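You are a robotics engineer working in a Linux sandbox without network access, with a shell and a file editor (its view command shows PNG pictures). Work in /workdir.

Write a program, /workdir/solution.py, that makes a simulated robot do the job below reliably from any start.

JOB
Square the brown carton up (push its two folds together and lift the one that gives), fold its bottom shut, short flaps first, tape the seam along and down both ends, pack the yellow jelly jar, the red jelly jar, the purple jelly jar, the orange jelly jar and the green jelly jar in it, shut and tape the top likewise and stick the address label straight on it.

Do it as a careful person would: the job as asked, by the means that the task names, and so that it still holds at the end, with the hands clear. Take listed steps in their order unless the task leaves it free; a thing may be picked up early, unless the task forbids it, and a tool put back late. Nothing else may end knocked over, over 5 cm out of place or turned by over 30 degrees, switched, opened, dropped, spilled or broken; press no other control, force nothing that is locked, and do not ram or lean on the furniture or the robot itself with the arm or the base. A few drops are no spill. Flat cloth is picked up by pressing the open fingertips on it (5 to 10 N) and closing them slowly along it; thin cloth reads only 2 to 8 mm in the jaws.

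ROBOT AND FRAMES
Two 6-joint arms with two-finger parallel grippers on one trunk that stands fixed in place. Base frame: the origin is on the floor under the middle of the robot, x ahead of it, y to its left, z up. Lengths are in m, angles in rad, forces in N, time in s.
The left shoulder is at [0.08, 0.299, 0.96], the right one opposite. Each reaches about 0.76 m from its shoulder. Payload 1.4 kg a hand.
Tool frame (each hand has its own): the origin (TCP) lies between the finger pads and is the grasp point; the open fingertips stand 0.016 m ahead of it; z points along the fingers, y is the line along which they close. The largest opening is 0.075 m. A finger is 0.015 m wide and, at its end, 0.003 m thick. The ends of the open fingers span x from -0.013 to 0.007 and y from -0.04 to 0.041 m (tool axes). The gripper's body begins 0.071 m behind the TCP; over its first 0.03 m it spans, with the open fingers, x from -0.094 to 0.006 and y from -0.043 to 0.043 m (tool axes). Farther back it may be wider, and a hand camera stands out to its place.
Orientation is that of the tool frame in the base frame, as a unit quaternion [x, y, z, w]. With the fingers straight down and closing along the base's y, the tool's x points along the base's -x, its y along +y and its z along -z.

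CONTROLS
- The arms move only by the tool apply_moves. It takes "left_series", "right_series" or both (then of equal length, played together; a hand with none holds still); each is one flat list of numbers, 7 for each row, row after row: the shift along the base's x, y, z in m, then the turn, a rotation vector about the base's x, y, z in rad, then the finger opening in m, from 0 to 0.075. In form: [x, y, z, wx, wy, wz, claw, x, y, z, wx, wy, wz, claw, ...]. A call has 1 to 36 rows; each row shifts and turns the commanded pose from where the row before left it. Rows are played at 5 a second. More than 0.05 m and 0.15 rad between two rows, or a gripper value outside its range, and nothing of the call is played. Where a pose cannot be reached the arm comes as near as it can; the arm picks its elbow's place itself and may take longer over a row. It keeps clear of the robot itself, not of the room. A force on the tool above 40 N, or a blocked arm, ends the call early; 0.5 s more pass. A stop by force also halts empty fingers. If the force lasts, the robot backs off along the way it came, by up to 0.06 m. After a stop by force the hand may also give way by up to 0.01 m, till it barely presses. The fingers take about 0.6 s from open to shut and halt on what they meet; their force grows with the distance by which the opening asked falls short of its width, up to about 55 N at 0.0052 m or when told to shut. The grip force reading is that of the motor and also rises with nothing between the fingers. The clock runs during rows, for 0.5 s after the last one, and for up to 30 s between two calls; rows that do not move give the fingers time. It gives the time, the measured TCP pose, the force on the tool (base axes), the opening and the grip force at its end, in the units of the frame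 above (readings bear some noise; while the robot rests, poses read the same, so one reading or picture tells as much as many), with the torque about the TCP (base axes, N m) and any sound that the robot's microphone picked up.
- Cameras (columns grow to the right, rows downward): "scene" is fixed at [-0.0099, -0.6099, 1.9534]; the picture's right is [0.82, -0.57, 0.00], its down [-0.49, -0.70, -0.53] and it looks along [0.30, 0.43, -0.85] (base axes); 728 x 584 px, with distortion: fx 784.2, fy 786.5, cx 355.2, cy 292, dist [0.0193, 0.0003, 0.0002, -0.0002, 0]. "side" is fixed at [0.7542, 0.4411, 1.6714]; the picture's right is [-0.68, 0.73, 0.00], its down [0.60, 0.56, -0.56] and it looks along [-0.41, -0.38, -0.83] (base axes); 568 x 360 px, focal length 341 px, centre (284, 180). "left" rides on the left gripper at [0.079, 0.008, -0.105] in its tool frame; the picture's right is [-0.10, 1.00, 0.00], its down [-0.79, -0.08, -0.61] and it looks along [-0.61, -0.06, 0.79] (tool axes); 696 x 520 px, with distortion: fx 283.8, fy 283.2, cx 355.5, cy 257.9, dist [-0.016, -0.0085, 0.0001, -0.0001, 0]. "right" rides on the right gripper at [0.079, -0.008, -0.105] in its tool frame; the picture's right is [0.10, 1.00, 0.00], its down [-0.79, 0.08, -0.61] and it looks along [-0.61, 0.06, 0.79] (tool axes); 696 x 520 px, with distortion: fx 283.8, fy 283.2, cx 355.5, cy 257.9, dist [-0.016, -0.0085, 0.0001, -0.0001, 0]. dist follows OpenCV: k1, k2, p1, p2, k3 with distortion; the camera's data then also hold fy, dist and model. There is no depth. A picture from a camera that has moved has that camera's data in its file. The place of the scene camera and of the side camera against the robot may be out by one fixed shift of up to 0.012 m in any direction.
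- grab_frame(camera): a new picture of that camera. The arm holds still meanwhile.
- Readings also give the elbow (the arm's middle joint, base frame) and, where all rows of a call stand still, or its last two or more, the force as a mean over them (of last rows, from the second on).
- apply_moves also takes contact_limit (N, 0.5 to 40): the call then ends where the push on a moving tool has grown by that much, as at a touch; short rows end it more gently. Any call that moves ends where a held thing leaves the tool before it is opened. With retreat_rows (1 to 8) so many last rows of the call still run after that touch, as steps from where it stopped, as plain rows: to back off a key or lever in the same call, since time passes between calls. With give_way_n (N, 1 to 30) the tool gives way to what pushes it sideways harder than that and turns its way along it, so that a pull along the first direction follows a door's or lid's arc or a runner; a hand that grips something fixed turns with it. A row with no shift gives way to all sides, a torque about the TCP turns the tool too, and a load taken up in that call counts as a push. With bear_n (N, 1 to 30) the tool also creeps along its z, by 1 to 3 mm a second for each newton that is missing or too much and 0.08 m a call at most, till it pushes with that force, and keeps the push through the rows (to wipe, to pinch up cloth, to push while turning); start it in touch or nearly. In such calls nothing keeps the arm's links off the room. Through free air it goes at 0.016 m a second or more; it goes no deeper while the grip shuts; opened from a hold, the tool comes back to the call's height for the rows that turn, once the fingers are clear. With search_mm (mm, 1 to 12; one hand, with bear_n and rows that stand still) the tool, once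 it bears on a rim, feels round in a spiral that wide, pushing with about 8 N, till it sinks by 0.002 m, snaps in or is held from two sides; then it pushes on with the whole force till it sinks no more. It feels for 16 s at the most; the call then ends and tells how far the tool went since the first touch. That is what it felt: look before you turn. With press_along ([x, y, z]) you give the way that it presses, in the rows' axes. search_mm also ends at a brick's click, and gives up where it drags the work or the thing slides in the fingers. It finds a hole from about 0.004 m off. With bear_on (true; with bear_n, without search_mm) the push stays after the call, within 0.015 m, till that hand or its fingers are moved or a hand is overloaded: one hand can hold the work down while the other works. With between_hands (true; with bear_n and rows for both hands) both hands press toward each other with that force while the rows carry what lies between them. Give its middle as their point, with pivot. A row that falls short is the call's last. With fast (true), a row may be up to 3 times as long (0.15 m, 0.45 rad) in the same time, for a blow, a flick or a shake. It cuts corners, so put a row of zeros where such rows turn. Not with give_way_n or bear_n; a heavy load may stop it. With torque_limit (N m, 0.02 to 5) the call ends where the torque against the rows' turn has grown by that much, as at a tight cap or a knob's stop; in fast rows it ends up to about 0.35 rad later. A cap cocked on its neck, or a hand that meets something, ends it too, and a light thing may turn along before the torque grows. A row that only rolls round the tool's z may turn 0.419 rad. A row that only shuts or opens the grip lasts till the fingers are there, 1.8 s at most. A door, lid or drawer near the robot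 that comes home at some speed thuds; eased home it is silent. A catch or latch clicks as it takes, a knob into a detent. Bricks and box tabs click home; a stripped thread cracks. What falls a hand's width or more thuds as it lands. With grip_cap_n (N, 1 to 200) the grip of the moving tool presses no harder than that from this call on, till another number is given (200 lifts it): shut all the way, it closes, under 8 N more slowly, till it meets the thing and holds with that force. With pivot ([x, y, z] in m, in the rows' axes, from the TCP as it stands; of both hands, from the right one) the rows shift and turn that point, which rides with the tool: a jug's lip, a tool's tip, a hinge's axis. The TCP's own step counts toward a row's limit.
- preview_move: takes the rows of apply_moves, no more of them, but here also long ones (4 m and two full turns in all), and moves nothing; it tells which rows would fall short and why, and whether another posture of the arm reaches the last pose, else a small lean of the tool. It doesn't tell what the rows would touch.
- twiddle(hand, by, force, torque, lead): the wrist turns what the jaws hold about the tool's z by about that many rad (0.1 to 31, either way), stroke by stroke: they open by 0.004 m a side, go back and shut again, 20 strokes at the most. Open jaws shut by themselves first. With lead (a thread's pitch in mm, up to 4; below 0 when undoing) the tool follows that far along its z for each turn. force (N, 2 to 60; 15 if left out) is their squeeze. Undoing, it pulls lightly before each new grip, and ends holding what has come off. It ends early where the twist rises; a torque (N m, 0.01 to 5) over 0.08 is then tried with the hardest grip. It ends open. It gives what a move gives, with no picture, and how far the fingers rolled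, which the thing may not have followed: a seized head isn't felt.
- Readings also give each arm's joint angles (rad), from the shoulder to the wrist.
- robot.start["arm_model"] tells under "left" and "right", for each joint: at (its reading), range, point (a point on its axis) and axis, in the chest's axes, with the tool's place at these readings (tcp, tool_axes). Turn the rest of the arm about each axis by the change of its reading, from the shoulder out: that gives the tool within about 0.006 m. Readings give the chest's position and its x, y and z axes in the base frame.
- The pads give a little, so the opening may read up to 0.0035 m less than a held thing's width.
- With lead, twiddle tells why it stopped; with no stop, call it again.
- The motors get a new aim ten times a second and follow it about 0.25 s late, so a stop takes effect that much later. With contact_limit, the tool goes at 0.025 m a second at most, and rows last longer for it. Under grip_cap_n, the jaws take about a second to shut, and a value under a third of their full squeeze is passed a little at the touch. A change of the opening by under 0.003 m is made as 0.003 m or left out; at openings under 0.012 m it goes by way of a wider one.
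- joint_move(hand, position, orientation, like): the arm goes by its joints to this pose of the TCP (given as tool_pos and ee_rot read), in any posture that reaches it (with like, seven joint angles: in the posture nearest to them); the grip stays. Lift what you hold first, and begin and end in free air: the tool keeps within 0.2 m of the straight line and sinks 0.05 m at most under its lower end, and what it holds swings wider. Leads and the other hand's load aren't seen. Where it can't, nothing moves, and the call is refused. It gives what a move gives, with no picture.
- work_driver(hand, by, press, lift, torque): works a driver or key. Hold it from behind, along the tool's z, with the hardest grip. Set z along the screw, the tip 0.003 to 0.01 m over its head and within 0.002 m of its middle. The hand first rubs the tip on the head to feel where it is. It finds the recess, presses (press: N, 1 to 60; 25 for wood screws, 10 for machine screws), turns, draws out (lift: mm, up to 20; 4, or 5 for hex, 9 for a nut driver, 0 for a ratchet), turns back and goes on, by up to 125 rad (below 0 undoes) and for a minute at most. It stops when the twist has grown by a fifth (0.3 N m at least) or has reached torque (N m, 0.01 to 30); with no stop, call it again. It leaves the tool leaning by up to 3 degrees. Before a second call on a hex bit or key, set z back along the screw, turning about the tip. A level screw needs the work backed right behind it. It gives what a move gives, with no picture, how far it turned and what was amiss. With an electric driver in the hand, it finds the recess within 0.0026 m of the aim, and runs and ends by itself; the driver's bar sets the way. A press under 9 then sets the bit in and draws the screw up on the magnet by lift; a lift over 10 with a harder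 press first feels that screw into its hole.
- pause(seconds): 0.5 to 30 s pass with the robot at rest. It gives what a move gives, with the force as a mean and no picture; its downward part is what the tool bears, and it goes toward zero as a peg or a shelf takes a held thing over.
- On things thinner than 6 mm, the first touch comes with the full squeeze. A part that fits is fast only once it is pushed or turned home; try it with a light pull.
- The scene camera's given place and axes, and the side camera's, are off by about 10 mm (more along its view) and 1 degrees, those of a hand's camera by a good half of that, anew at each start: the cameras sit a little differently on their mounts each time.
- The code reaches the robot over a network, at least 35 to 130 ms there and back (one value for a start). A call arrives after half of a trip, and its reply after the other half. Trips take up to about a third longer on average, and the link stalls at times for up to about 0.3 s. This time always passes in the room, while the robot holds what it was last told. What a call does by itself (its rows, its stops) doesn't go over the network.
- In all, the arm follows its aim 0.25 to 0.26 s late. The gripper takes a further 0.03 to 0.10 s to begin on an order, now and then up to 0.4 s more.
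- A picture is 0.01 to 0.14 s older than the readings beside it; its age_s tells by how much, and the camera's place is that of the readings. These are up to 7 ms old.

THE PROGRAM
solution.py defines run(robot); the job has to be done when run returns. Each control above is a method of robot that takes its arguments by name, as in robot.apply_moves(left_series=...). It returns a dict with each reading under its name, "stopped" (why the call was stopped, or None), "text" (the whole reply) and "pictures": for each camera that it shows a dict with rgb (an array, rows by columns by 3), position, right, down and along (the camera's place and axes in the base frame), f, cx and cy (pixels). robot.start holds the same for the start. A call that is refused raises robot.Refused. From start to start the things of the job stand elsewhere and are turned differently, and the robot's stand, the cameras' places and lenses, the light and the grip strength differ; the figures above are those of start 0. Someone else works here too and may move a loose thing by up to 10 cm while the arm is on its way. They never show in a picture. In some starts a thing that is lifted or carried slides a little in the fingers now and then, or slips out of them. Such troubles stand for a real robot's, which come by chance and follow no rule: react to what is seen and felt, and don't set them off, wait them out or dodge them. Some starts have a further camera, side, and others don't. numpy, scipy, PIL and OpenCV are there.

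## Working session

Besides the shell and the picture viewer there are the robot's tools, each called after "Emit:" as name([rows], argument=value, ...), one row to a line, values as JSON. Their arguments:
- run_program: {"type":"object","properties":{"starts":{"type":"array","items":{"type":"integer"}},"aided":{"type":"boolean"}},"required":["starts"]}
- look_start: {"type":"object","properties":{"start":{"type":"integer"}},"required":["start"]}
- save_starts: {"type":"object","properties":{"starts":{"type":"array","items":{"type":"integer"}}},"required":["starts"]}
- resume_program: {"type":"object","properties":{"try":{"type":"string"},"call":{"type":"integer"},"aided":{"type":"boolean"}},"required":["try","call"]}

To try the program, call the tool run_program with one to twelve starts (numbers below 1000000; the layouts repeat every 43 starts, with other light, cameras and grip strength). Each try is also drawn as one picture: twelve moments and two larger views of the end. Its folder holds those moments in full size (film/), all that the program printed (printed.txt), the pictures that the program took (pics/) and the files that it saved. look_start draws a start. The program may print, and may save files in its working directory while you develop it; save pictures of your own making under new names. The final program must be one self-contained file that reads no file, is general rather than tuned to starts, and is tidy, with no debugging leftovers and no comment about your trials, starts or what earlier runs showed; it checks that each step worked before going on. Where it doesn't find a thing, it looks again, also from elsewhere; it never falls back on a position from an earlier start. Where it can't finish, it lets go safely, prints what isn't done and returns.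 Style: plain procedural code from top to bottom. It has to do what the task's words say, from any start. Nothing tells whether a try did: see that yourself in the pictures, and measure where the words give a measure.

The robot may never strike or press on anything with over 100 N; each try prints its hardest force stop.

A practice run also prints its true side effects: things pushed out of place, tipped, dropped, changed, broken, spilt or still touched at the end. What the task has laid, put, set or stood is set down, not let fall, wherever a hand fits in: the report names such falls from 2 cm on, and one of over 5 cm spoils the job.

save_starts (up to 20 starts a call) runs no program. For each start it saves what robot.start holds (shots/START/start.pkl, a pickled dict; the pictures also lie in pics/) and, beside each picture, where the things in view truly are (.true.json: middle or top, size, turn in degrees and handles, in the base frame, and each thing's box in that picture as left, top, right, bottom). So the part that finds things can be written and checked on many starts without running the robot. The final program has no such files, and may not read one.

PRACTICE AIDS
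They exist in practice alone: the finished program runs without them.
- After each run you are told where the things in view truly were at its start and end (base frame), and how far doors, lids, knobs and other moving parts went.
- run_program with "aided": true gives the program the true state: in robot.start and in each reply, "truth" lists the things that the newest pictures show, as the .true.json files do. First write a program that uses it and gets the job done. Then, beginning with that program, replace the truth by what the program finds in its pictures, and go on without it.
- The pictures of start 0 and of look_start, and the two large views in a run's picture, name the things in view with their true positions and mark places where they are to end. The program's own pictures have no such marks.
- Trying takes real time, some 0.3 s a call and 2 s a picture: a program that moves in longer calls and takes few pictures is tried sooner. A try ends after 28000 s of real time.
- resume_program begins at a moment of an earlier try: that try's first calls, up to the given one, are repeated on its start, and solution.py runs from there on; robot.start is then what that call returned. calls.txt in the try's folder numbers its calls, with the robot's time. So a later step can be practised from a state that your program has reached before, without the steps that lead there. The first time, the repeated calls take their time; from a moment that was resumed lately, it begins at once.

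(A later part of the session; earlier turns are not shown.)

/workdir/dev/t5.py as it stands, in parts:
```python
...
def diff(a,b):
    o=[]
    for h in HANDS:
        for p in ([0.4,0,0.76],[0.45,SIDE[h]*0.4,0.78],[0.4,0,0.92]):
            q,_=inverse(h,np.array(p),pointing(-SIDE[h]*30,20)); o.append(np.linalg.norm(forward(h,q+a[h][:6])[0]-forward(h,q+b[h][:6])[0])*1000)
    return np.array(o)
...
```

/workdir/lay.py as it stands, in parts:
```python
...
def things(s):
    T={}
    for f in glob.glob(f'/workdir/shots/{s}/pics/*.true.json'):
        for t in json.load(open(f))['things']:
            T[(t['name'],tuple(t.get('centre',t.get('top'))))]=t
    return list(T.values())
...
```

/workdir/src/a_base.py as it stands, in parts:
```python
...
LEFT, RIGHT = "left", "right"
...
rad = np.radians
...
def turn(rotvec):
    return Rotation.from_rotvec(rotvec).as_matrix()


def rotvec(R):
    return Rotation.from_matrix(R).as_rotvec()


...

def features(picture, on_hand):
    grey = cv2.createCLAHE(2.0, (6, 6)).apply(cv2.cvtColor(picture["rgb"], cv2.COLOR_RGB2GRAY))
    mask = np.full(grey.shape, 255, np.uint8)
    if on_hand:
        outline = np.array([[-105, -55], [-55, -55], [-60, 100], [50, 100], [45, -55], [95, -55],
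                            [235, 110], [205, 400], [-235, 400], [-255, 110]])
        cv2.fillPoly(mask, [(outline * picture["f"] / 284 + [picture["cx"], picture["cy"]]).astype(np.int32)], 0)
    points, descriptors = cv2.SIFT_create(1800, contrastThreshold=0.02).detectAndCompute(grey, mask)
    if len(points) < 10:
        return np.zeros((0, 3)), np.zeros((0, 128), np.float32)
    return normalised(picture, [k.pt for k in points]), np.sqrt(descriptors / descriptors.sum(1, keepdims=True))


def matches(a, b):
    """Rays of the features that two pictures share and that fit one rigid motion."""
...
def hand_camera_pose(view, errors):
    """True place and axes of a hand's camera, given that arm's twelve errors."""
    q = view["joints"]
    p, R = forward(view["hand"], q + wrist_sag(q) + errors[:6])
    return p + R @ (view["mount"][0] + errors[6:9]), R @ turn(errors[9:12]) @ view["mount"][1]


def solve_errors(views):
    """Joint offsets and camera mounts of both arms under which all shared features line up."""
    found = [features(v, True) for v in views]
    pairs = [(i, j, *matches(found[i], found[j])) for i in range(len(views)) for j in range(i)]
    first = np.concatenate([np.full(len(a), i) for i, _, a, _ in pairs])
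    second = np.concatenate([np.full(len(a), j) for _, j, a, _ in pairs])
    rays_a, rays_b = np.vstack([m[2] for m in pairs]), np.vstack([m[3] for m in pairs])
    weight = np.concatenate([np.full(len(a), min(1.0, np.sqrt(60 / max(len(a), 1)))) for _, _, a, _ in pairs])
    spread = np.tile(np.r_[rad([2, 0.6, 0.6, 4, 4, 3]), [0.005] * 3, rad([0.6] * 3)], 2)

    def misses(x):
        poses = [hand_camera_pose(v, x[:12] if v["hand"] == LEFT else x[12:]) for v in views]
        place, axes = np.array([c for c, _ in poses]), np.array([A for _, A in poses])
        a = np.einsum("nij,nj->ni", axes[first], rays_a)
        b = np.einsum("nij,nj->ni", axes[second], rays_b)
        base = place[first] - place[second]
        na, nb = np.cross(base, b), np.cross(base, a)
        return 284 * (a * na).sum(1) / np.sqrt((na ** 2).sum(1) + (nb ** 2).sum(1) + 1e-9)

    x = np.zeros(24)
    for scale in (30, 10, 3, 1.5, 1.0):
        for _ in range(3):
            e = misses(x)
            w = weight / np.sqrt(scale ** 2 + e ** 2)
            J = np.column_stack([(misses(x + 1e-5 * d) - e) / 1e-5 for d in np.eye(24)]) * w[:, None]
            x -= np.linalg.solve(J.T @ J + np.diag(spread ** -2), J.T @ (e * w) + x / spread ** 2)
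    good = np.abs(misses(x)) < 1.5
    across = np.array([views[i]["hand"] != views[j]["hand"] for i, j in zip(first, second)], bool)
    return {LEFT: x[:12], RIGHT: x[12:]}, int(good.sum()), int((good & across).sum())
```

```bash
cd /workdir && cat dev/lib0.py && cat last.sh && cat dev/t5.py && cat dev/ba.py && cat dev/fit.py && cat lay.py && cat dev/cam.py && ls runs
```

```text
import numpy as np, time, json, pickle, os, sys
from scipy.spatial.transform import Rotation as Rot
from kin import *
np.set_printoptions(precision=3,suppress=True,linewidth=200)
D=np.diag([-1.,1,-1]); rad=np.radians; HANDS=('left','right'); L,R_='left','right'
def rv(R): return Rot.from_matrix(R).as_rotvec()
def mat(w): return Rot.from_rotvec(w).as_matrix()
def unit(v): v=np.array(v,float); return v/np.linalg.norm(v)
def ori(yaw=0,tilt=0,roll=0):
    return Rz(rad(yaw))@Ry(-rad(tilt))@D@Rz(-rad(roll))
def frame(z,x=None,y=None):
    z=unit(z)
    if x is not None: x=unit(np.array(x,float)-z*np.dot(x,z)); y=np.cross(z,x)
    else: y=unit(np.array(y,float)-z*np.dot(y,z)); x=np.cross(y,z)
    return np.c_[x,y,z]
class S: pass
def log(*a):
    with open('log.txt','a') as f: print(*a,file=f)
def init(robot,src=None,call=None):
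    S.robot=robot; S.r=robot.start; S.n=0; S.hist={}
    S.cmd={h:meas(h) for h in HANDS}; S.claw={h:S.r[h+'_opening'] for h in HANDS}
    if src:
        H=pickle.load(open(f'/workdir/runs/{src}/hist.pkl','rb')); S.hist={k:v for k,v in H.items() if k<=call}
        S.cmd,S.claw=pickle.loads(H[call]); S.n=call
def note():
    S.n+=1; S.hist[S.n]=pickle.dumps((S.cmd,S.claw)); pickle.dump(S.hist,open('hist.pkl','wb'))
def meas(h): return np.array(S.r[h+'_tool_pos']),Rot.from_quat(S.r[h+'_ee_rot']).as_matrix()
def truth(name):
    return [t for t in S.r.get('truth',[]) if t['name']==name]
def tsum():
    o=[]
    for t in S.r.get('truth',[]):
        n=t['name']
        if n=='brown carton': o.append(f"C{t['centre']} y{t['yaw']:.0f} t{t['tilt']}")
        elif 'now' in t: o.append(''.join(w[0] for w in n.split()[2:4])+f":{t['now']:.0f}")
    return ' '.join(sorted(o))
def show(hs,tag=''):
    r=S.r; out=f"#{S.n} [{r['time_s']:.0f}] {tag} "
    for h in hs:
        p,R=meas(h); c,Rc=S.cmd[h]
        out+=f"{h[0].upper()}{p} e{((p-c)*1000).round().astype(int)} r{np.degrees(np.linalg.norm(rv(R@Rc.T))):.0f} F{np.round(r[h+'_ft_force']).astype(int)} o{r[h+'_opening']*1000:.0f} g{r[h+'_gripper_force']:.0f} "
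    if r['stopped']: out+=' STOP '+str(r['stopped'])[:90]
    for k in r:
        if 'reach' in k or 'sound' in k or 'hear' in k: out+=f' {k[:24]}:{str(r[k])[:90]}'
    log(out,tsum())
def play(paths,hold=0,tag='',**kw):
    """paths: hand -> list of (p,R,claw) rows"""
    n=max(len(v) for v in paths.values())
    paths={h:v+[v[-1]]*(n+hold-len(v)) for h,v in paths.items()}; n+=hold
    for h,v in paths.items():
        m=min(margin(h,p,R) for p,R,c in v)
        if m<0: log('  !margin',h,round(m,2),[ik(h,p,R)[0].round(2) for p,R,c in v if margin(h,p,R)==m][0])
    for a in range(0,n,36):
        ser={}
        for h,v in paths.items():
            p0,R0_=S.cmd[h]; s=[]
            for p,R,c in v[a:a+36]:
                s+=list(p-p0)+list(rv(R@R0_.T))+[min(max(c,0),0.075)]; p0,R0_=p,R
            ser[h+'_series']=[float(x) for x in s]; S.cmd[h]=(p0,R0_); S.claw[h]=c
        S.r=S.robot.apply_moves(**ser,**kw)
        if S.r['stopped'] or any('reach' in k for k in S.r):
            for h in paths: S.cmd[h]=meas(h)
        note(); show(paths,tag)
        if S.r['stopped']: break
    return S.r
def seg(a,b,n):
    w=rv(b[1]@a[1].T)
    return [(a[0]+(b[0]-a[0])*k/n,mat(w*k/n)@a[1],b[2]) for k in range(1,n+1)]
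def nrows(a,b,step,turn=0.14):
    return int(max(1,np.ceil(np.linalg.norm(b[0]-a[0])/step),np.ceil(np.linalg.norm(rv(b[1]@a[1].T))/turn)))
def tgt(h,p=None,R=None,claw=None):
    return (S.cmd[h][0] if p is None else np.array(p,float),S.cmd[h][1] if R is None else R,S.claw[h] if claw is None else claw)
def go(h,p=None,R=None,claw=None,step=0.04,**kw):
    a,b=tgt(h),tgt(h,p,R,claw)
    return play({h:seg(a,b,nrows(a,b,step))},**kw)
def by(h,d,**kw): return go(h,S.cmd[h][0]+np.array(d,float),**kw)
def go2(l,r,step=0.04,**kw):
    T={L:(tgt(L),tgt(L,*l)),R_:(tgt(R_),tgt(R_,*r))}
    n=max(nrows(a,b,step) for a,b in T.values())
    return play({h:seg(a,b,n) for h,(a,b) in T.items()},**kw)
def via(h,pts,step=0.04,**kw):
    a=tgt(h); rows=[]
    for b in pts:
        b=(np.array(b[0],float),b[1] if len(b)>1 and b[1] is not None else a[1],b[2] if len(b)>2 else a[2]); rows+=seg(a,b,nrows(a,b,step)); a=b
    return play({h:rows},**kw)
def grab(c,name=None):
    r=S.robot.grab_frame(camera=c)
    if 'truth' in r: S.r['truth']=r['truth']
    note()
    from PIL import Image
    p=r['pictures'][c]; os.makedirs('my',exist_ok=True); f=f"my/{S.n:03d}_{c}{'_'+name if name else ''}"
    Image.fromarray(p['rgb']).save(f+'.png'); json.dump({k:(v.tolist() if isinstance(v,np.ndarray) else v) for k,v in p.items() if k!='rgb'},open(f+'.json','w'))
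    return p
#!/bin/bash
# usage: last.sh cols scale [crop] : prints the log of the newest run, montage of its pictures
R=$(ls -d /workdir/runs/* | sort -V | tail -1); echo $R; cat $R/log.txt | cut -c1-${W:-260} | tail -${N:-60}; rm -f /workdir/v/m.png
[ -n "$1" ] && python3 /workdir/dev/mont.py $3 $1 $2 $R/my/*.png
import sys,pickle,time; sys.path.insert(0,'/workdir/src')
from a_base import *
np.set_printoptions(precision=2,suppress=True,linewidth=200)
def mk(d):
    h=d[0]; v=dict(d[3]); v['hand']=h; v['joints']=joint_readings(h,d[2]); p,R=forward(h,v['joints'])
    v['mount']=(R.T@(v['position']-p),R.T@camera_axes(v)); return v
def diff(a,b):
    o=[]
    for h in HANDS:
        for p in ([0.4,0,0.76],[0.45,SIDE[h]*0.4,0.78],[0.4,0,0.92]):
            q,_=inverse(h,np.array(p),pointing(-SIDE[h]*30,20)); o.append(np.linalg.norm(forward(h,q+a[h][:6])[0]-forward(h,q+b[h][:6])[0])*1000)
    return np.array(o)
if __name__=='__main__':
  for src in ('runs/014_start17','runs/014_start41'):
    data,_=pickle.load(open(src+'/cal.pkl','rb')); V=[mk(d) for d in data[:52]]
    t=time.time(); full,n,m=solve_errors(V[::2]); print(time.time()-t,n,m)
    for h in HANDS: print(np.degrees(full[h][:6]),full[h][6:9]*1000,np.degrees(full[h][9:]))
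    for k in (1,11,19):
        t=time.time(); e,n,m=solve_errors(V[k:k+7]+V[26+k:26+k+7]); print(round(time.time()-t),n,m,diff(e,full))
import sys; sys.path.insert(0,'/workdir/dev')
from cam import *; from kin import *
import pickle, scipy.sparse as sp, scipy.sparse.linalg as spl
np.set_printoptions(precision=3,suppress=True,linewidth=200)
def norm(p,uv):
    K,d=Kd(p); return cv2.undistortPoints(np.array(uv,float).reshape(-1,1,2),K,d).reshape(-1,2)
def feats(p,hand):
    g=cv2.cvtColor(p['rgb'],cv2.COLOR_RGB2GRAY); g=cv2.createCLAHE(2.0,(6,6)).apply(g)
    m=np.full(g.shape,255,np.uint8); H,W=g.shape
    if hand:
        s=p['f']/284; cx,cy=p['cx'],p['cy']
        poly=np.array([[-100,-50],[-60,-50],[-65,100],[55,100],[50,-50],[90,-50],[230,110],[200,400],[-230,400],[-250,110]])*s+[cx,cy]
        cv2.fillPoly(m,[poly.astype(np.int32)],0)
    k,d=cv2.SIFT_create(2500,contrastThreshold=0.025).detectAndCompute(g,m)
    d=np.sqrt(d/d.sum(1,keepdims=True))
    return norm(p,[q.pt for q in k]),d
def run(src):
    data,_=pickle.load(open(src+'/cal.pkl','rb'))
    F=[feats(d[3],d[0] in('left','right')) for d in data]; n=len(data)
    par={}
    def find(a):
        while par.setdefault(a,a)!=a: par[a]=par[par[a]]; a=par[a]
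        return a
    for i in range(n):
        for j in range(i):
            Sm=F[i][1]@F[j][1].T; b=Sm.argmax(1); top=np.partition(Sm,-2,axis=1)[:,-2:]
            ok=(np.sqrt(2-2*top[:,1].clip(0,1))<0.75*np.sqrt(2-2*top[:,0].clip(0,1)))&(Sm.argmax(0)[b]==np.arange(len(b)))
            a=np.nonzero(ok)[0]; b=b[ok]
            if len(a)<25: continue
            E,m=cv2.findEssentialMat(F[i][0][a],F[j][0][b],np.eye(3),cv2.RANSAC,0.999,0.003)
            if E is None or m.sum()<20: continue
            for x,y in zip(a[m[:,0]>0],b[m[:,0]>0]): par[find((i,x))]=find((j,y))
    T={}
    for k in list(par): T.setdefault(find(k),[]).append(k)
    T=[t for t in T.values() if len({i for i,_ in t})==len(t)>=3]
    C=np.array([d[3]['position'] for d in data]); R=np.array([Rot.from_matrix(axes(d[3])).as_matrix() for d in data])
    ci=np.array([i for t in T for i,_ in t]); pi=np.array([k for k,t in enumerate(T) for _ in t]); ob=np.array([F[i][0][x] for t in T for i,x in t])
    def tri():
        r=np.einsum('nij,ni->nj',R[ci],np.c_[ob,np.ones(len(ob))]); r/=np.linalg.norm(r,axis=1,keepdims=True)
        P=np.eye(3)-r[:,:,None]*r[:,None,:]; A=np.zeros((len(T),3,3)); B=np.zeros((len(T),3))
        np.add.at(A,pi,P); np.add.at(B,pi,np.einsum('nij,nj->ni',P,C[ci]))
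        return np.linalg.solve(A+1e-9*np.eye(3),B[...,None])[...,0]
    C0,R0_=C.copy(),R.copy()
    for rnd,sig in enumerate([20,8,3,1.5,1,0.7,0.7]):
      if rnd<4: X=tri()
      for it in range(6):
        c=np.einsum('nij,nj->ni',R[ci],X[pi]-C[ci]); z=np.maximum(c[:,2],0.05); e=(c[:,:2]/z[:,None]-ob)*284
        bad=np.zeros(len(T),bool); bad[pi[c[:,2]<0.08]]=True
        w=1/np.sqrt(1+(e**2).sum(1)/sig**2)/sig*~bad[pi]
        Jc=np.zeros((len(ob),2,3)); Jc[:,0,0]=Jc[:,1,1]=1/z; Jc[:,:,2]=-c[:,:2]/z[:,None]**2; Jc*=284*w[:,None,None]
        JX=Jc@R[ci]; d=X[pi]-C[ci]; Jr=np.cross(JX,d[:,None,:])
        vals=np.concatenate([Jr,-JX,JX],2); cols=np.concatenate([ci[:,None]*6+np.arange(6),n*6+pi[:,None]*3+np.arange(3)],1)
        J=sp.csr_matrix((vals.ravel(),(np.repeat(np.arange(2*len(ob)),9),np.repeat(cols,2,0).ravel())),shape=(2*len(ob),n*6+3*len(T)))
        pw=np.r_[np.tile([10]*3+[50]*3,n),np.full(3*len(T),0.5)]**2.
        p0=np.r_[np.c_[Rot.from_matrix(R.transpose(0,2,1)@R0_).as_rotvec(),C-C0].ravel(),np.zeros(3*len(T))]
        H=(J.T@J+sp.diags(pw)).tocsc(); g=J.T@(e*w[:,None]).ravel()+pw*p0
        m=n*6; Hb=np.array([[H[m+a::3,m+b::3].diagonal() for b in range(3)] for a in range(3)]).transpose(2,0,1)
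        Hi=sp.bsr_matrix((np.linalg.inv(Hb),np.arange(len(T)),np.arange(len(T)+1))); Bm=H[:m,m:]; BH=Bm@Hi
        dc=-np.linalg.solve((H[:m,:m]-BH@Bm.T).toarray(),g[:m]-BH@g[m:]); dx=-Hi@(g[m:]+Bm.T@dc)
        dc=dc.reshape(n,6); R=R@Rot.from_rotvec(-dc[:,:3]).as_matrix(); C=C+dc[:,3:]; X=X+dx.reshape(-1,3)
      en=np.linalg.norm(e,axis=1); print(sig,len(T),len(ob),np.median(en),(en<1.5).mean())
    good=np.bincount(pi,en<1.0)>=3
    print(np.bincount(ci,en<1.0,n).astype(int))
    pickle.dump((C,R,X[good],np.bincount(ci,en<1.0,n)),open(src+'/ba.pkl','wb'))
if __name__=='__main__': run(sys.argv[1])
import sys; sys.path.insert(0,'/workdir/dev'); sys.path.insert(0,'/workdir')
from cam import *; from kin import *; import pickle
from scipy.optimize import least_squares
np.set_printoptions(precision=2,suppress=True,linewidth=200)
def frames(h,q):
    psi,q1,q3,q4,phi,rho=q
    A0=Rz(psi); S=BASE[h]+A0@[L0,0,0]; A1=A0@Ry(q1); E=S+A1@[0,0,L1]; A2=A1@Ry(q3-np.pi/2); P4=E+A2@[0.245,0,0.06]
    A3=A2@Ry(q4); W=P4+A3@[L3,0,0]; A4=A3@Rz(phi); A5=A4@Rx(rho)
    return [BASE[h],S,E,P4,W,W],[np.array([0,0,1.]),A0[:,1],A0[:,1],A0[:,1],A3[:,2],A4[:,0]],A5@R0
def grav(h,q):
    P,Ax,R=frames(h,q); ms=[(1,1.4,(P[1]+P[2])/2),(2,1.0,(P[2]+P[3])/2),(3,0.47,P[4]),(4,0.4,P[4]),(5,0.7,P[4]+R@[0,0,0.07])]
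    return np.array([sum(m*np.cross(c-P[j],[0,0,-9.81])@Ax[j] for l,m,c in ms if l>=j) for j in range(6)])
for src in sys.argv[1:]:
  data,_=pickle.load(open(src+'/cal.pkl','rb')); C,R,X,cnt=pickle.load(open(src+'/ba.pkl','rb'))
  I=[i for i,d in enumerate(data) if cnt[i]>=60 and d[2] is not None]
  Q={};M={};G={}
  for i in I:
    d=data[i];h=d[0]; Q[i]=geo(h,d[2][h+'_joint angles']); p,Rt=fk(h,Q[i])[:2]; G[i]=grav(h,Q[i])
    M[i]=(Rt.T@(d[3]['position']-p),Rt.T@Rot.from_matrix(axes(d[3]).T).as_matrix())
  for mode in (0,1,2):
    def res(x,out=False):
        r=[]; Qg=Rot.from_rotvec(x[:3]).as_matrix()
        for i in I:
            h=data[i][0]; v=x[7:25] if h=='left' else x[25:43]
            q=Q[i]+v[:6]+(mode>0)*x[43:49]*G[i]+(mode>1)*v[12:18]*np.tanh(G[i]/0.03)
            p,Rt=fk(h,q)[:2]; pc=p+Rt@(M[i][0]+v[6:9]); Rc=Rt@Rot.from_rotvec(v[9:12]).as_matrix()@M[i][1]
            c0=np.array([0.4,0,1]); Ct=(1+x[6])*Qg@(C[i]-c0)+c0+x[3:6]
            r.append(np.r_[(pc-Ct)*1000,Rot.from_matrix(Rc@R[i]@Qg.T).as_rotvec()*300])
        r=np.array(r)
        return r if out else np.r_[r.ravel(),x[7:]*3]
    f=least_squares(res,np.zeros(49),loss='soft_l1'); x=f.x; r=res(x,True)
    print(src,'mode',mode,'rms mm',np.sqrt((r[:,:3]**2).mean()).round(2),'deg',np.degrees(np.sqrt((r[:,3:]**2).mean())/300).round(2),'gauge',np.degrees(x[:3]),x[3:7]*1000,'flex',np.degrees(x[43:49]))
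    for v in (x[7:25],x[25:43]): print('   dq',np.degrees(v[:6]),'mount',v[6:9]*1000,np.degrees(v[9:12]),'play',np.degrees(v[12:18]))
import json,glob,pickle,numpy as np
def things(s):
    T={}
    for f in glob.glob(f'/workdir/shots/{s}/pics/*.true.json'):
        for t in json.load(open(f))['things']:
            T[(t['name'],tuple(t.get('centre',t.get('top'))))]=t
    return list(T.values())
if __name__=='__main__':
  names=set()
  for s in range(43):
    T=things(s)
    d=pickle.load(open(f'shots/{s}/start.pkl','rb'))
    g=lambda n:[t for t in T if t['name']==n]
    f=lambda n:' '.join('(%.2f,%.2f,%d)'%(*(t.get('centre') or t.get('top'))[:2],t['yaw']) for t in g(n))
    names|={t['name'] for t in T}
    print(s,'C',f('brown carton') or 'i'+f('brown carton inside'),'G',f('red tape gun'),'L',f('address label'),'J',' '.join('(%.2f,%.2f)'%tuple(t['centre'][:2]) for t in g('jelly jar')),'S' if 'side' in d['pictures'] else '-', d['pictures']['scene']['position'].round(1), 'z',g('jelly jar')[0]['foot_top_z'][0])
  print(names)
import numpy as np, cv2, json
from PIL import Image
def loadpic(f):
    f=f.replace('.png','').replace('.json','')
    p=json.load(open(f+'.json')); p={k:(np.array(v) if isinstance(v,list) else v) for k,v in p.items()}
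    p['rgb']=np.array(Image.open(f+'.png').convert('RGB')); return p
def Kd(p): return np.array([[p['f'],0,p['cx']],[0,p.get('fy',p['f']),p['cy']],[0,0,1.]]),np.array(p.get('dist',np.zeros(5)),float)
def axes(p): return np.array([p['right'],p['down'],p['along']])
def rays(p,uv):
    K,d=Kd(p); xy=cv2.undistortPoints(np.array(uv,float).reshape(-1,1,2),K,d).reshape(-1,2)
    return np.c_[xy,np.ones(len(xy))]@axes(p)
def unproj(p,uv,z):
    r=rays(p,uv); return p['position']+r*((z-p['position'][2])/r[:,2:3])
def proj(p,X):
    K,d=Kd(p); c=(np.array(X,float).reshape(-1,3)-p['position'])@axes(p).T
    x,y=c[:,0]/c[:,2],c[:,1]/c[:,2]; r2=x*x+y*y; k=1+d[0]*r2+d[1]*r2*r2+d[4]*r2**3
    xd=x*k+2*d[2]*x*y+d[3]*(r2+2*x*x); yd=y*k+d[2]*(r2+2*y*y)+2*d[3]*x*y
    return np.c_[K[0,0]*xd+K[0,2],K[1,1]*yd+K[1,2]]
def topview(p,z=0.74,x=(0.15,1.1),y=(-0.8,0.8),res=0.002):
    X,Y=np.meshgrid(np.arange(x[1],x[0],-res),np.arange(y[1],y[0],-res),indexing='ij')
    uv=proj(p,np.c_[X.ravel(),Y.ravel(),np.full(X.size,z)]).astype(np.float32).reshape(*X.shape,2)
    return cv2.remap(p['rgb'],uv[...,0],uv[...,1],cv2.INTER_LINEAR)
004_start0
005_start0
006_start41
007_start41
008_start41
009_start17
010_start17
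011_start17
012_start17
013_start17
014_start17
014_start41
```

View /workdir/start0/pics/000_scene.png

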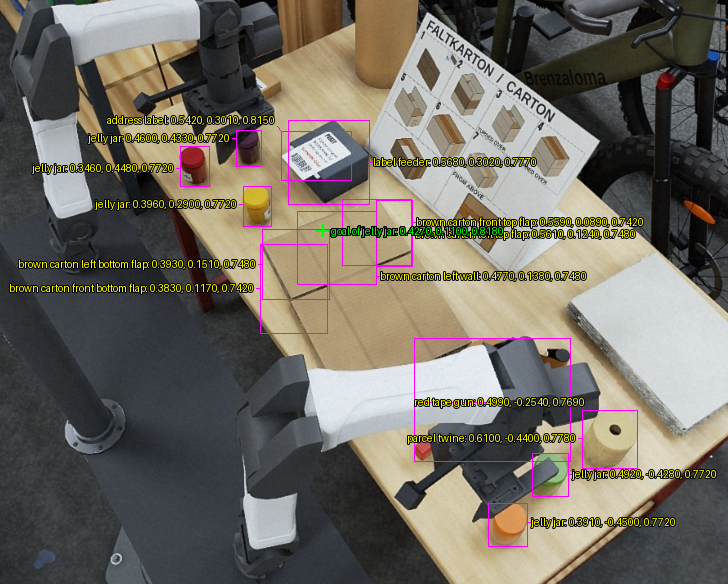

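```bash
cd /workdir && python3 -c "
from lay import *
for t in things(17): print(json.dumps(t)[:620])
" ; cat dev/kin.py; cat dev/mont.py
```

```text
{"name": "brown carton", "centre": [0.445, 0.085, 0.742], "size": [0.22, 0.101, 0.004], "yaw": -90.0, "tilt": 0, "foot_top_z": [0.74, 0.743], "box": [69, 283, 190, 321]}
{"name": "jelly jar", "centre": [0.331, 0.439, 0.772], "size": [0.05, 0.05, 0.065], "yaw": 65.0, "tilt": 0, "foot_top_z": [0.74, 0.805], "box": [283, 210, 328, 270]}
{"name": "brown carton inside", "top": [0.4, 0.085, 0.818], "size": [0.208, 0.138], "yaw": -90.0}
{"name": "jelly jar", "centre": [0.409, 0.342, 0.772], "size": [0.05, 0.05, 0.065], "yaw": -115.0, "tilt": 0, "foot_top_z": [0.74, 0.805]}
{"name": "jelly jar", "centre": [0.426, 0.441, 0.772], "size": [0.05, 0.05, 0.065], "yaw": -154.0, "tilt": 0, "foot_top_z": [0.74, 0.805], "box": [305, 268, 342, 321]}
{"name": "jelly jar", "centre": [0.51, -0.43, 0.772], "size": [0.05, 0.05, 0.065], "yaw": -110.0, "tilt": 0, "foot_top_z": [0.74, 0.805]}
{"name": "jelly jar", "centre": [0.369, -0.496, 0.772], "size": [0.05, 0.05, 0.065], "yaw": 27.0, "tilt": 0, "foot_top_z": [0.74, 0.805]}
{"name": "address label", "centre": [0.54, 0.305, 0.815], "size": [0.076, 0.114, 0.0], "yaw": -90.0, "tilt": 0, "foot_top_z": [0.814, 0.816], "box": [281, 381, 287, 390]}
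{"name": "red tape gun", "centre": [0.489, -0.303, 0.769], "size": [0.307, 0.125, 0.058], "yaw": 5.0, "tilt": 0, "foot_top_z": [0.74, 0.798], "handles": [[0.397, -0.328, 0.769]], "box": [-34, 341, 12, 416]}
{"name": "parcel twine", "centre": [0.61, -0.49, 0.778], "size": [0.068, 0.068, 0.075], "yaw": -90.0, "tilt": 0, "foot_top_z": [0.74, 0.815]}
{"name": "brown carton right bottom flap", "centre": [0.36, -0.1, 0.744], "handles": [[0.33, -0.076, 0.744]], "moves": "turns", "axis": [0.0, 1.0, -0.03], "pivot": [0.398, -0.1, 0.744], "now": -0.0, "shut_open": [90.0, 0.0]}
{"name": "gift tag box", "centre": [0.57, 0.535, 0.755], "size": [0.06, 0.09, 0.03], "yaw": -82.0, "tilt": 0, "foot_top_z": [0.74, 0.77], "box": [370, 312, 414, 362]}
{"name": "brown carton right wall", "centre": [0.445, -0.1, 0.744], "moves": "turns", "axis": [-1.0, 0.0, 0.0], "pivot": [0.445, -0.025, 0.743], "now": 2.0, "shut_open": [90.0, 0.0]}
{"name": "brown carton back bottom flap", "centre": [0.356, -0.065, 0.751], "handles": [[0.326, -0.101, 0.751]], "moves": "turns", "axis": [0.0, -1.0, 0.0], "pivot": [0.394, -0.065, 0.751], "now": 0.0, "shut_open": [90.0, 0.0], "box": [-36, 260, 70, 315]}
{"name": "brown carton back wall", "centre": [0.445, -0.065, 0.751], "moves": "turns", "axis": [-1.0, 0.0, 0.0], "pivot": [0.445, -0.175, 0.749], "now": 178.0, "shut_open": [90.0, 0.0], "box": [-36, 296, 113, 353]}
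{"name": "label feeder", "centre": [0.566, 0.305, 0.777], "size": [0.12, 0.118, 0.075], "yaw": -90.0, "tilt": 0, "foot_top_z": [0.74, 0.815], "box": [281, 323, 307, 396]}
import numpy as np
from scipy.spatial.transform import Rotation as Rot
BASE={'left':np.array([0.06,0.3,0.96]),'right':np.array([0.06,-0.3,0.96])}
L0,L1,L2,L3=0.02,0.264,0.2522,0.074
TOOL=np.array([0.0436,0,0.1664])
def Rz(a): c,s=np.cos(a),np.sin(a); return np.array([[c,-s,0],[s,c,0],[0,0,1.]])
def Ry(a): c,s=np.cos(a),np.sin(a); return np.array([[c,0,s],[0,1.,0],[-s,0,c]])
def Rx(a): c,s=np.cos(a),np.sin(a); return np.array([[1.,0,0],[0,c,-s],[0,s,c]])
def fk_model(m,q):
    R=np.eye(3);t=np.zeros(3)
    for i in range(7):
        ax=np.array(m['axis'][i]);
        if not ax.any(): continue
        Ri=Rot.from_rotvec(ax/np.linalg.norm(ax)*(q[i]-m['at'][i])).as_matrix(); p=np.array(m['point'][i])
        t=t+R@(p-Ri@p); R=R@Ri
    return R@np.array(m['tcp'])+t+[0,0,0.96], R@np.array(m['tool_axes']).T
R0=np.array([[0,0,1.],[0,1,0],[-1,0,0]])
LO=np.array([-2.58,-1.536,0.035,-1.536,-1.536,-2.059]); HI=np.array([2.58,2.059,3.054,1.536,1.536,2.059])
FA=np.arctan2(0.06,0.245); L2=np.hypot(0.06,0.245)
def ik(h,p,R):
    """yaw, shoulder, elbow, pitch, wyaw, roll (geometric signs), reach margin"""
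    W=np.asarray(p)-R@np.array([0.044,0,0.1663])-BASE[h]
    psi=np.arctan2(W[1],W[0]); M=Rz(-psi)@R@R0.T
    a=M[:,0]; phi=np.arcsin(np.clip(a[1],-1,1)); th=np.arctan2(-a[2],a[0])
    if th<-np.pi/2: th+=2*np.pi
    N=(Ry(th)@Rz(phi)).T@M; rho=np.arctan2(N[2,1],N[1,1])
    r=np.hypot(W[0],W[1])-L3*np.cos(th)-L0; z=W[2]+L3*np.sin(th)
    d=np.hypot(r,z); dd=min(d,L1+L2-1e-6)
    el=np.arctan2(z,r)+np.arccos(np.clip((L1**2+dd**2-L2**2)/(2*L1*dd),-1,1))
    bend=np.pi-np.arccos(np.clip((L1**2+L2**2-dd**2)/(2*L1*L2),-1,1))
    q1=np.pi/2-el; q3=bend+FA
    q4=th-q1-(q3-np.pi/2)
    return np.array([psi,q1,q3,q4,phi,rho]), L1+L2-d
def margin(h,p,R):
    q,m=ik(h,p,R)
    return min(np.min(q-LO),np.min(HI-q),m*8)
def fk(h,q):
    psi,q1,q3,q4,phi,rho=q
    A=Rz(psi); S=BASE[h]+A@[L0,0,0]; A=A@Ry(q1); E=S+A@[0,0,L1]; A=A@Ry(q3-np.pi/2); P4=E+A@[0.245,0,0.06]
    A=A@Ry(q4); W=P4+A@[L3,0,0]; R=A@Rz(phi)@Rx(rho)@R0
    return W+R@np.array([0.044,0,0.1663]),R,(S,E,P4,W)
def geo(h,j):
    s=-1 if h=='left' else 1
    return np.array([s*j[0],j[1],j[3],j[4],-s*(j[5]-np.pi/2),s*j[6]])
import sys
from PIL import Image, ImageDraw
def mont(files,out,cols=2,scale=1.0,crop=None):
    ims=[Image.open(f).convert('RGB') for f in files]
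    if crop: ims=[i.crop(crop) for i in ims]
    w=int(max(i.width for i in ims)*scale);h=int(max(i.height for i in ims)*scale)
    W=Image.new('RGB',(w*cols,h*((len(ims)+cols-1)//cols)))
    for k,(i,f) in enumerate(zip(ims,files)):
        i=i.resize((int(i.width*scale),int(i.height*scale)),Image.LANCZOS); d=ImageDraw.Draw(i); t=f.split('/')[-1][:-4]; d.rectangle((0,0,6*len(t)+4,12),fill='black'); d.text((2,0),t,fill='yellow')
        W.paste(i,((k%cols)*w,(k//cols)*h))
    W.save(out)
if __name__=='__main__':
    a=sys.argv[1:]; crop=None
    if a[0].startswith('c='): crop=tuple(int(x) for x in a[0][2:].split(',')); a=a[1:]
    mont(a[2:],'/workdir/v/m.png',int(a[0]),float(a[1]),crop)
```

```bash
cd /workdir && python3 - <<'EOF'
s=open('src/a_base.py').read()
i=s.index('def solve_errors')
s=s[:i]+'''def solve_errors(views):
    """Both arms' errors and the table's height, such that all shared features line up."""
    n = len(views)
    found = [features(v) for v in views]
    pairs = [(i, j, *matches(found[i], found[j])) for i in range(n) for j in range(i)]
    ends = [np.concatenate([np.full(len(p[2]), p[k]) for p in pairs]) for k in (0, 1)]
    rays = [np.vstack([p[2 + k] for p in pairs]) for k in (0, 1)]
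    if len(ends[0]) < 200:
        return None
    weight = np.concatenate([np.full(len(p[2]), min(1.0, np.sqrt(50 / max(len(p[2]), 1)))) for p in pairs])
    spread = np.r_[np.tile(np.r_[rad([2, 0.4, 0.4, 4, 4, 3]), [0.004] * 3, rad([0.5] * 3)], 2), 1.0,
                   np.tile([0.0004] * 3 + [0.0012] * 3, n)]

    def poses(x):
        out = [hand_camera_pose(v, x[:12] if v["hand"] == LEFT else x[12:24]) for v in views]
        own = x[25:].reshape(n, 6)
        return np.array([c for c, _ in out]) + own[:, :3], turn(own[:, 3:]) @ np.array([A for _, A in out])

    def misses(ca, a, cb, b, height):
        na, nb = np.cross(ca - cb, b), np.cross(ca - cb, a)
        across = (a * na).sum(1) / np.sqrt((na ** 2).sum(1) + (nb ** 2).sum(1) + 1e-9)
        ta, tb = (height - ca[:, 2]) / np.minimum(a[:, 2], -0.1), (height - cb[:, 2]) / np.minimum(b[:, 2], -0.1)
        on_table = (ca + a * ta[:, None] - cb - b * tb[:, None])[:, :2] / np.hypot(ta, tb)[:, None]
        return 284 * np.column_stack([across, on_table])

    x = np.zeros(len(spread))
    for step, scale in enumerate(np.repeat([30, 10, 3, 1.5, 1.0, 0.8, 0.8], 3)):
        place, axes = poses(x)
        state = [part for e, r in zip(ends, rays) for part in (place[e], np.einsum("nij,nj->ni", axes[e], r))]
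        if step == 12:
            heights = np.arange(0.55, 0.95, 0.002)
            x[24] = heights[np.argmax([(np.abs(misses(*state, z)).max(1) < 1.2).sum() for z in heights])]
        e = misses(*state, x[24])
        flat = np.hypot(e[:, 1], e[:, 2])
        w = np.column_stack([1 / np.hypot(scale, e[:, 0])] + [(step >= 12) * 0.7 / (1 + flat ** 2)] * 2) * weight[:, None]
        J = np.zeros((len(e), 3, 6 * n + 1))
        J[:, :, 0] = (misses(*state, x[24] + 1e-5) - e) / 1e-5
        for k in range(4):
            for axis, d in enumerate(np.eye(3) * 1e-5):
                moved = list(state)
                moved[k] = state[k] + (np.cross(d, state[k]) if k % 2 else d)
                J[np.arange(len(e)), :, 1 + 6 * ends[k // 2] + 3 * (k % 2) + axis] = (misses(*moved, x[24]) - e) / 1e-5
        J = (J * w[:, :, None]).reshape(-1, 6 * n + 1)
        chain = np.eye(6 * n + 1, len(x), 24)
        for k in range(24):
            p, A = poses(x + 1e-5 * (np.arange(len(x)) == k))
            chain[1:, k] = np.column_stack([p - place, rotvec(A @ axes.transpose(0, 2, 1))]).ravel() / 1e-5
        x -= np.linalg.solve(chain.T @ (J.T @ J) @ chain + np.diag(spread ** -2),
                             chain.T @ (J.T @ (e * w).ravel()) + x / spread ** 2)
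    good = np.abs(e[:, 0]) < 1.5
    hand = np.array([v["hand"] for v in views])
    return {LEFT: x[:12], RIGHT: x[12:24], "table": x[24], "fits": int(good.sum()), "on table": int((flat < 1).sum()),
            "across": int((good & (hand[ends[0]] != hand[ends[1]])).sum())}
'''
s=s.replace('def features(picture, on_hand):','def features(picture):').replace('''    if on_hand:
        outline = np.array([[-105, -55], [-55, -55], [-60, 100], [50, 100], [45, -55], [95, -55],
                            [235, 110], [205, 400], [-235, 400], [-255, 110]])
        cv2.fillPoly(mask, [(outline * picture["f"] / 284 + [picture["cx"], picture["cy"]]).astype(np.int32)], 0)
''','''    fingers = np.array([[-105, -55], [-55, -55], [-60, 100], [50, 100], [45, -55], [95, -55],
                        [235, 110], [205, 400], [-235, 400], [-255, 110]])
    cv2.fillPoly(mask, [(fingers * picture["f"] / 284 + [picture["cx"], picture["cy"]]).astype(np.int32)], 0)
''')
open('src/a_base.py','w').write(s)
t=open('dev/t5.py').read()
t=t.replace("full,n,m=solve_errors(V[::2]); print(time.time()-t,n,m)","full=solve_errors(V[::2]); print(time.time()-t,list(full.values())[2:])").replace("e,n,m=solve_errors(V[k:k+7]+V[26+k:26+k+7]); print(round(time.time()-t),n,m,diff(e,full))","e=solve_errors(V[k:k+7]+V[26+k:26+k+7]); print(round(time.time()-t),list(e.values())[2:],diff(e,full))")
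open('dev/t5.py','w').write(t)
EOF
python3 dev/t5.py
```

```text
38.24735116958618 [np.float64(0.8056737410487477), 5117, 369, 1877]
[ 1.28  0.66  0.13 -0.96  2.02  1.58] [-1.53  1.02  3.74] [0.27 0.08 0.  ]
[ 1.45  0.04  0.63 -5.93  1.52 -3.65] [ 2.42 -3.13  0.07] [-0.01 -0.1  -0.01]
9 [np.float64(0.7444439944384529), 1034, 136, 319] [3.7  3.36 3.82 3.05 3.16 2.98]
9 [np.float64(0.7474526068020668), 972, 51, 453] [6.03 5.36 6.19 3.87 4.11 3.48]
10 [np.float64(0.8103667442806243), 1540, 130, 702] [8.07 7.2  8.52 4.08 4.11 3.79]
26.771154403686523 [np.float64(0.7466603874255121), 3843, 377, 1219]
[0.43 0.69 0.27 1.97 0.62 0.84] [6.53 3.19 2.45] [-0.53 -0.19 -0.06]
[ 1.94  0.31  0.13  0.47 -3.85 -0.03] [-5.01  3.76  1.11] [-0.01  0.42 -0.12]
9 [np.float64(0.7458705171168167), 1142, 132, 277] [2.67 2.39 2.82 3.26 2.99 3.24]
9 [np.float64(0.7473140983442015), 783, 62, 392] [2.71 2.42 2.91 1.09 1.   1.21]
9 [np.float64(0.8100310087611482), 1381, 126, 574] [3.07 2.76 3.24 2.29 2.22 2.33]
```

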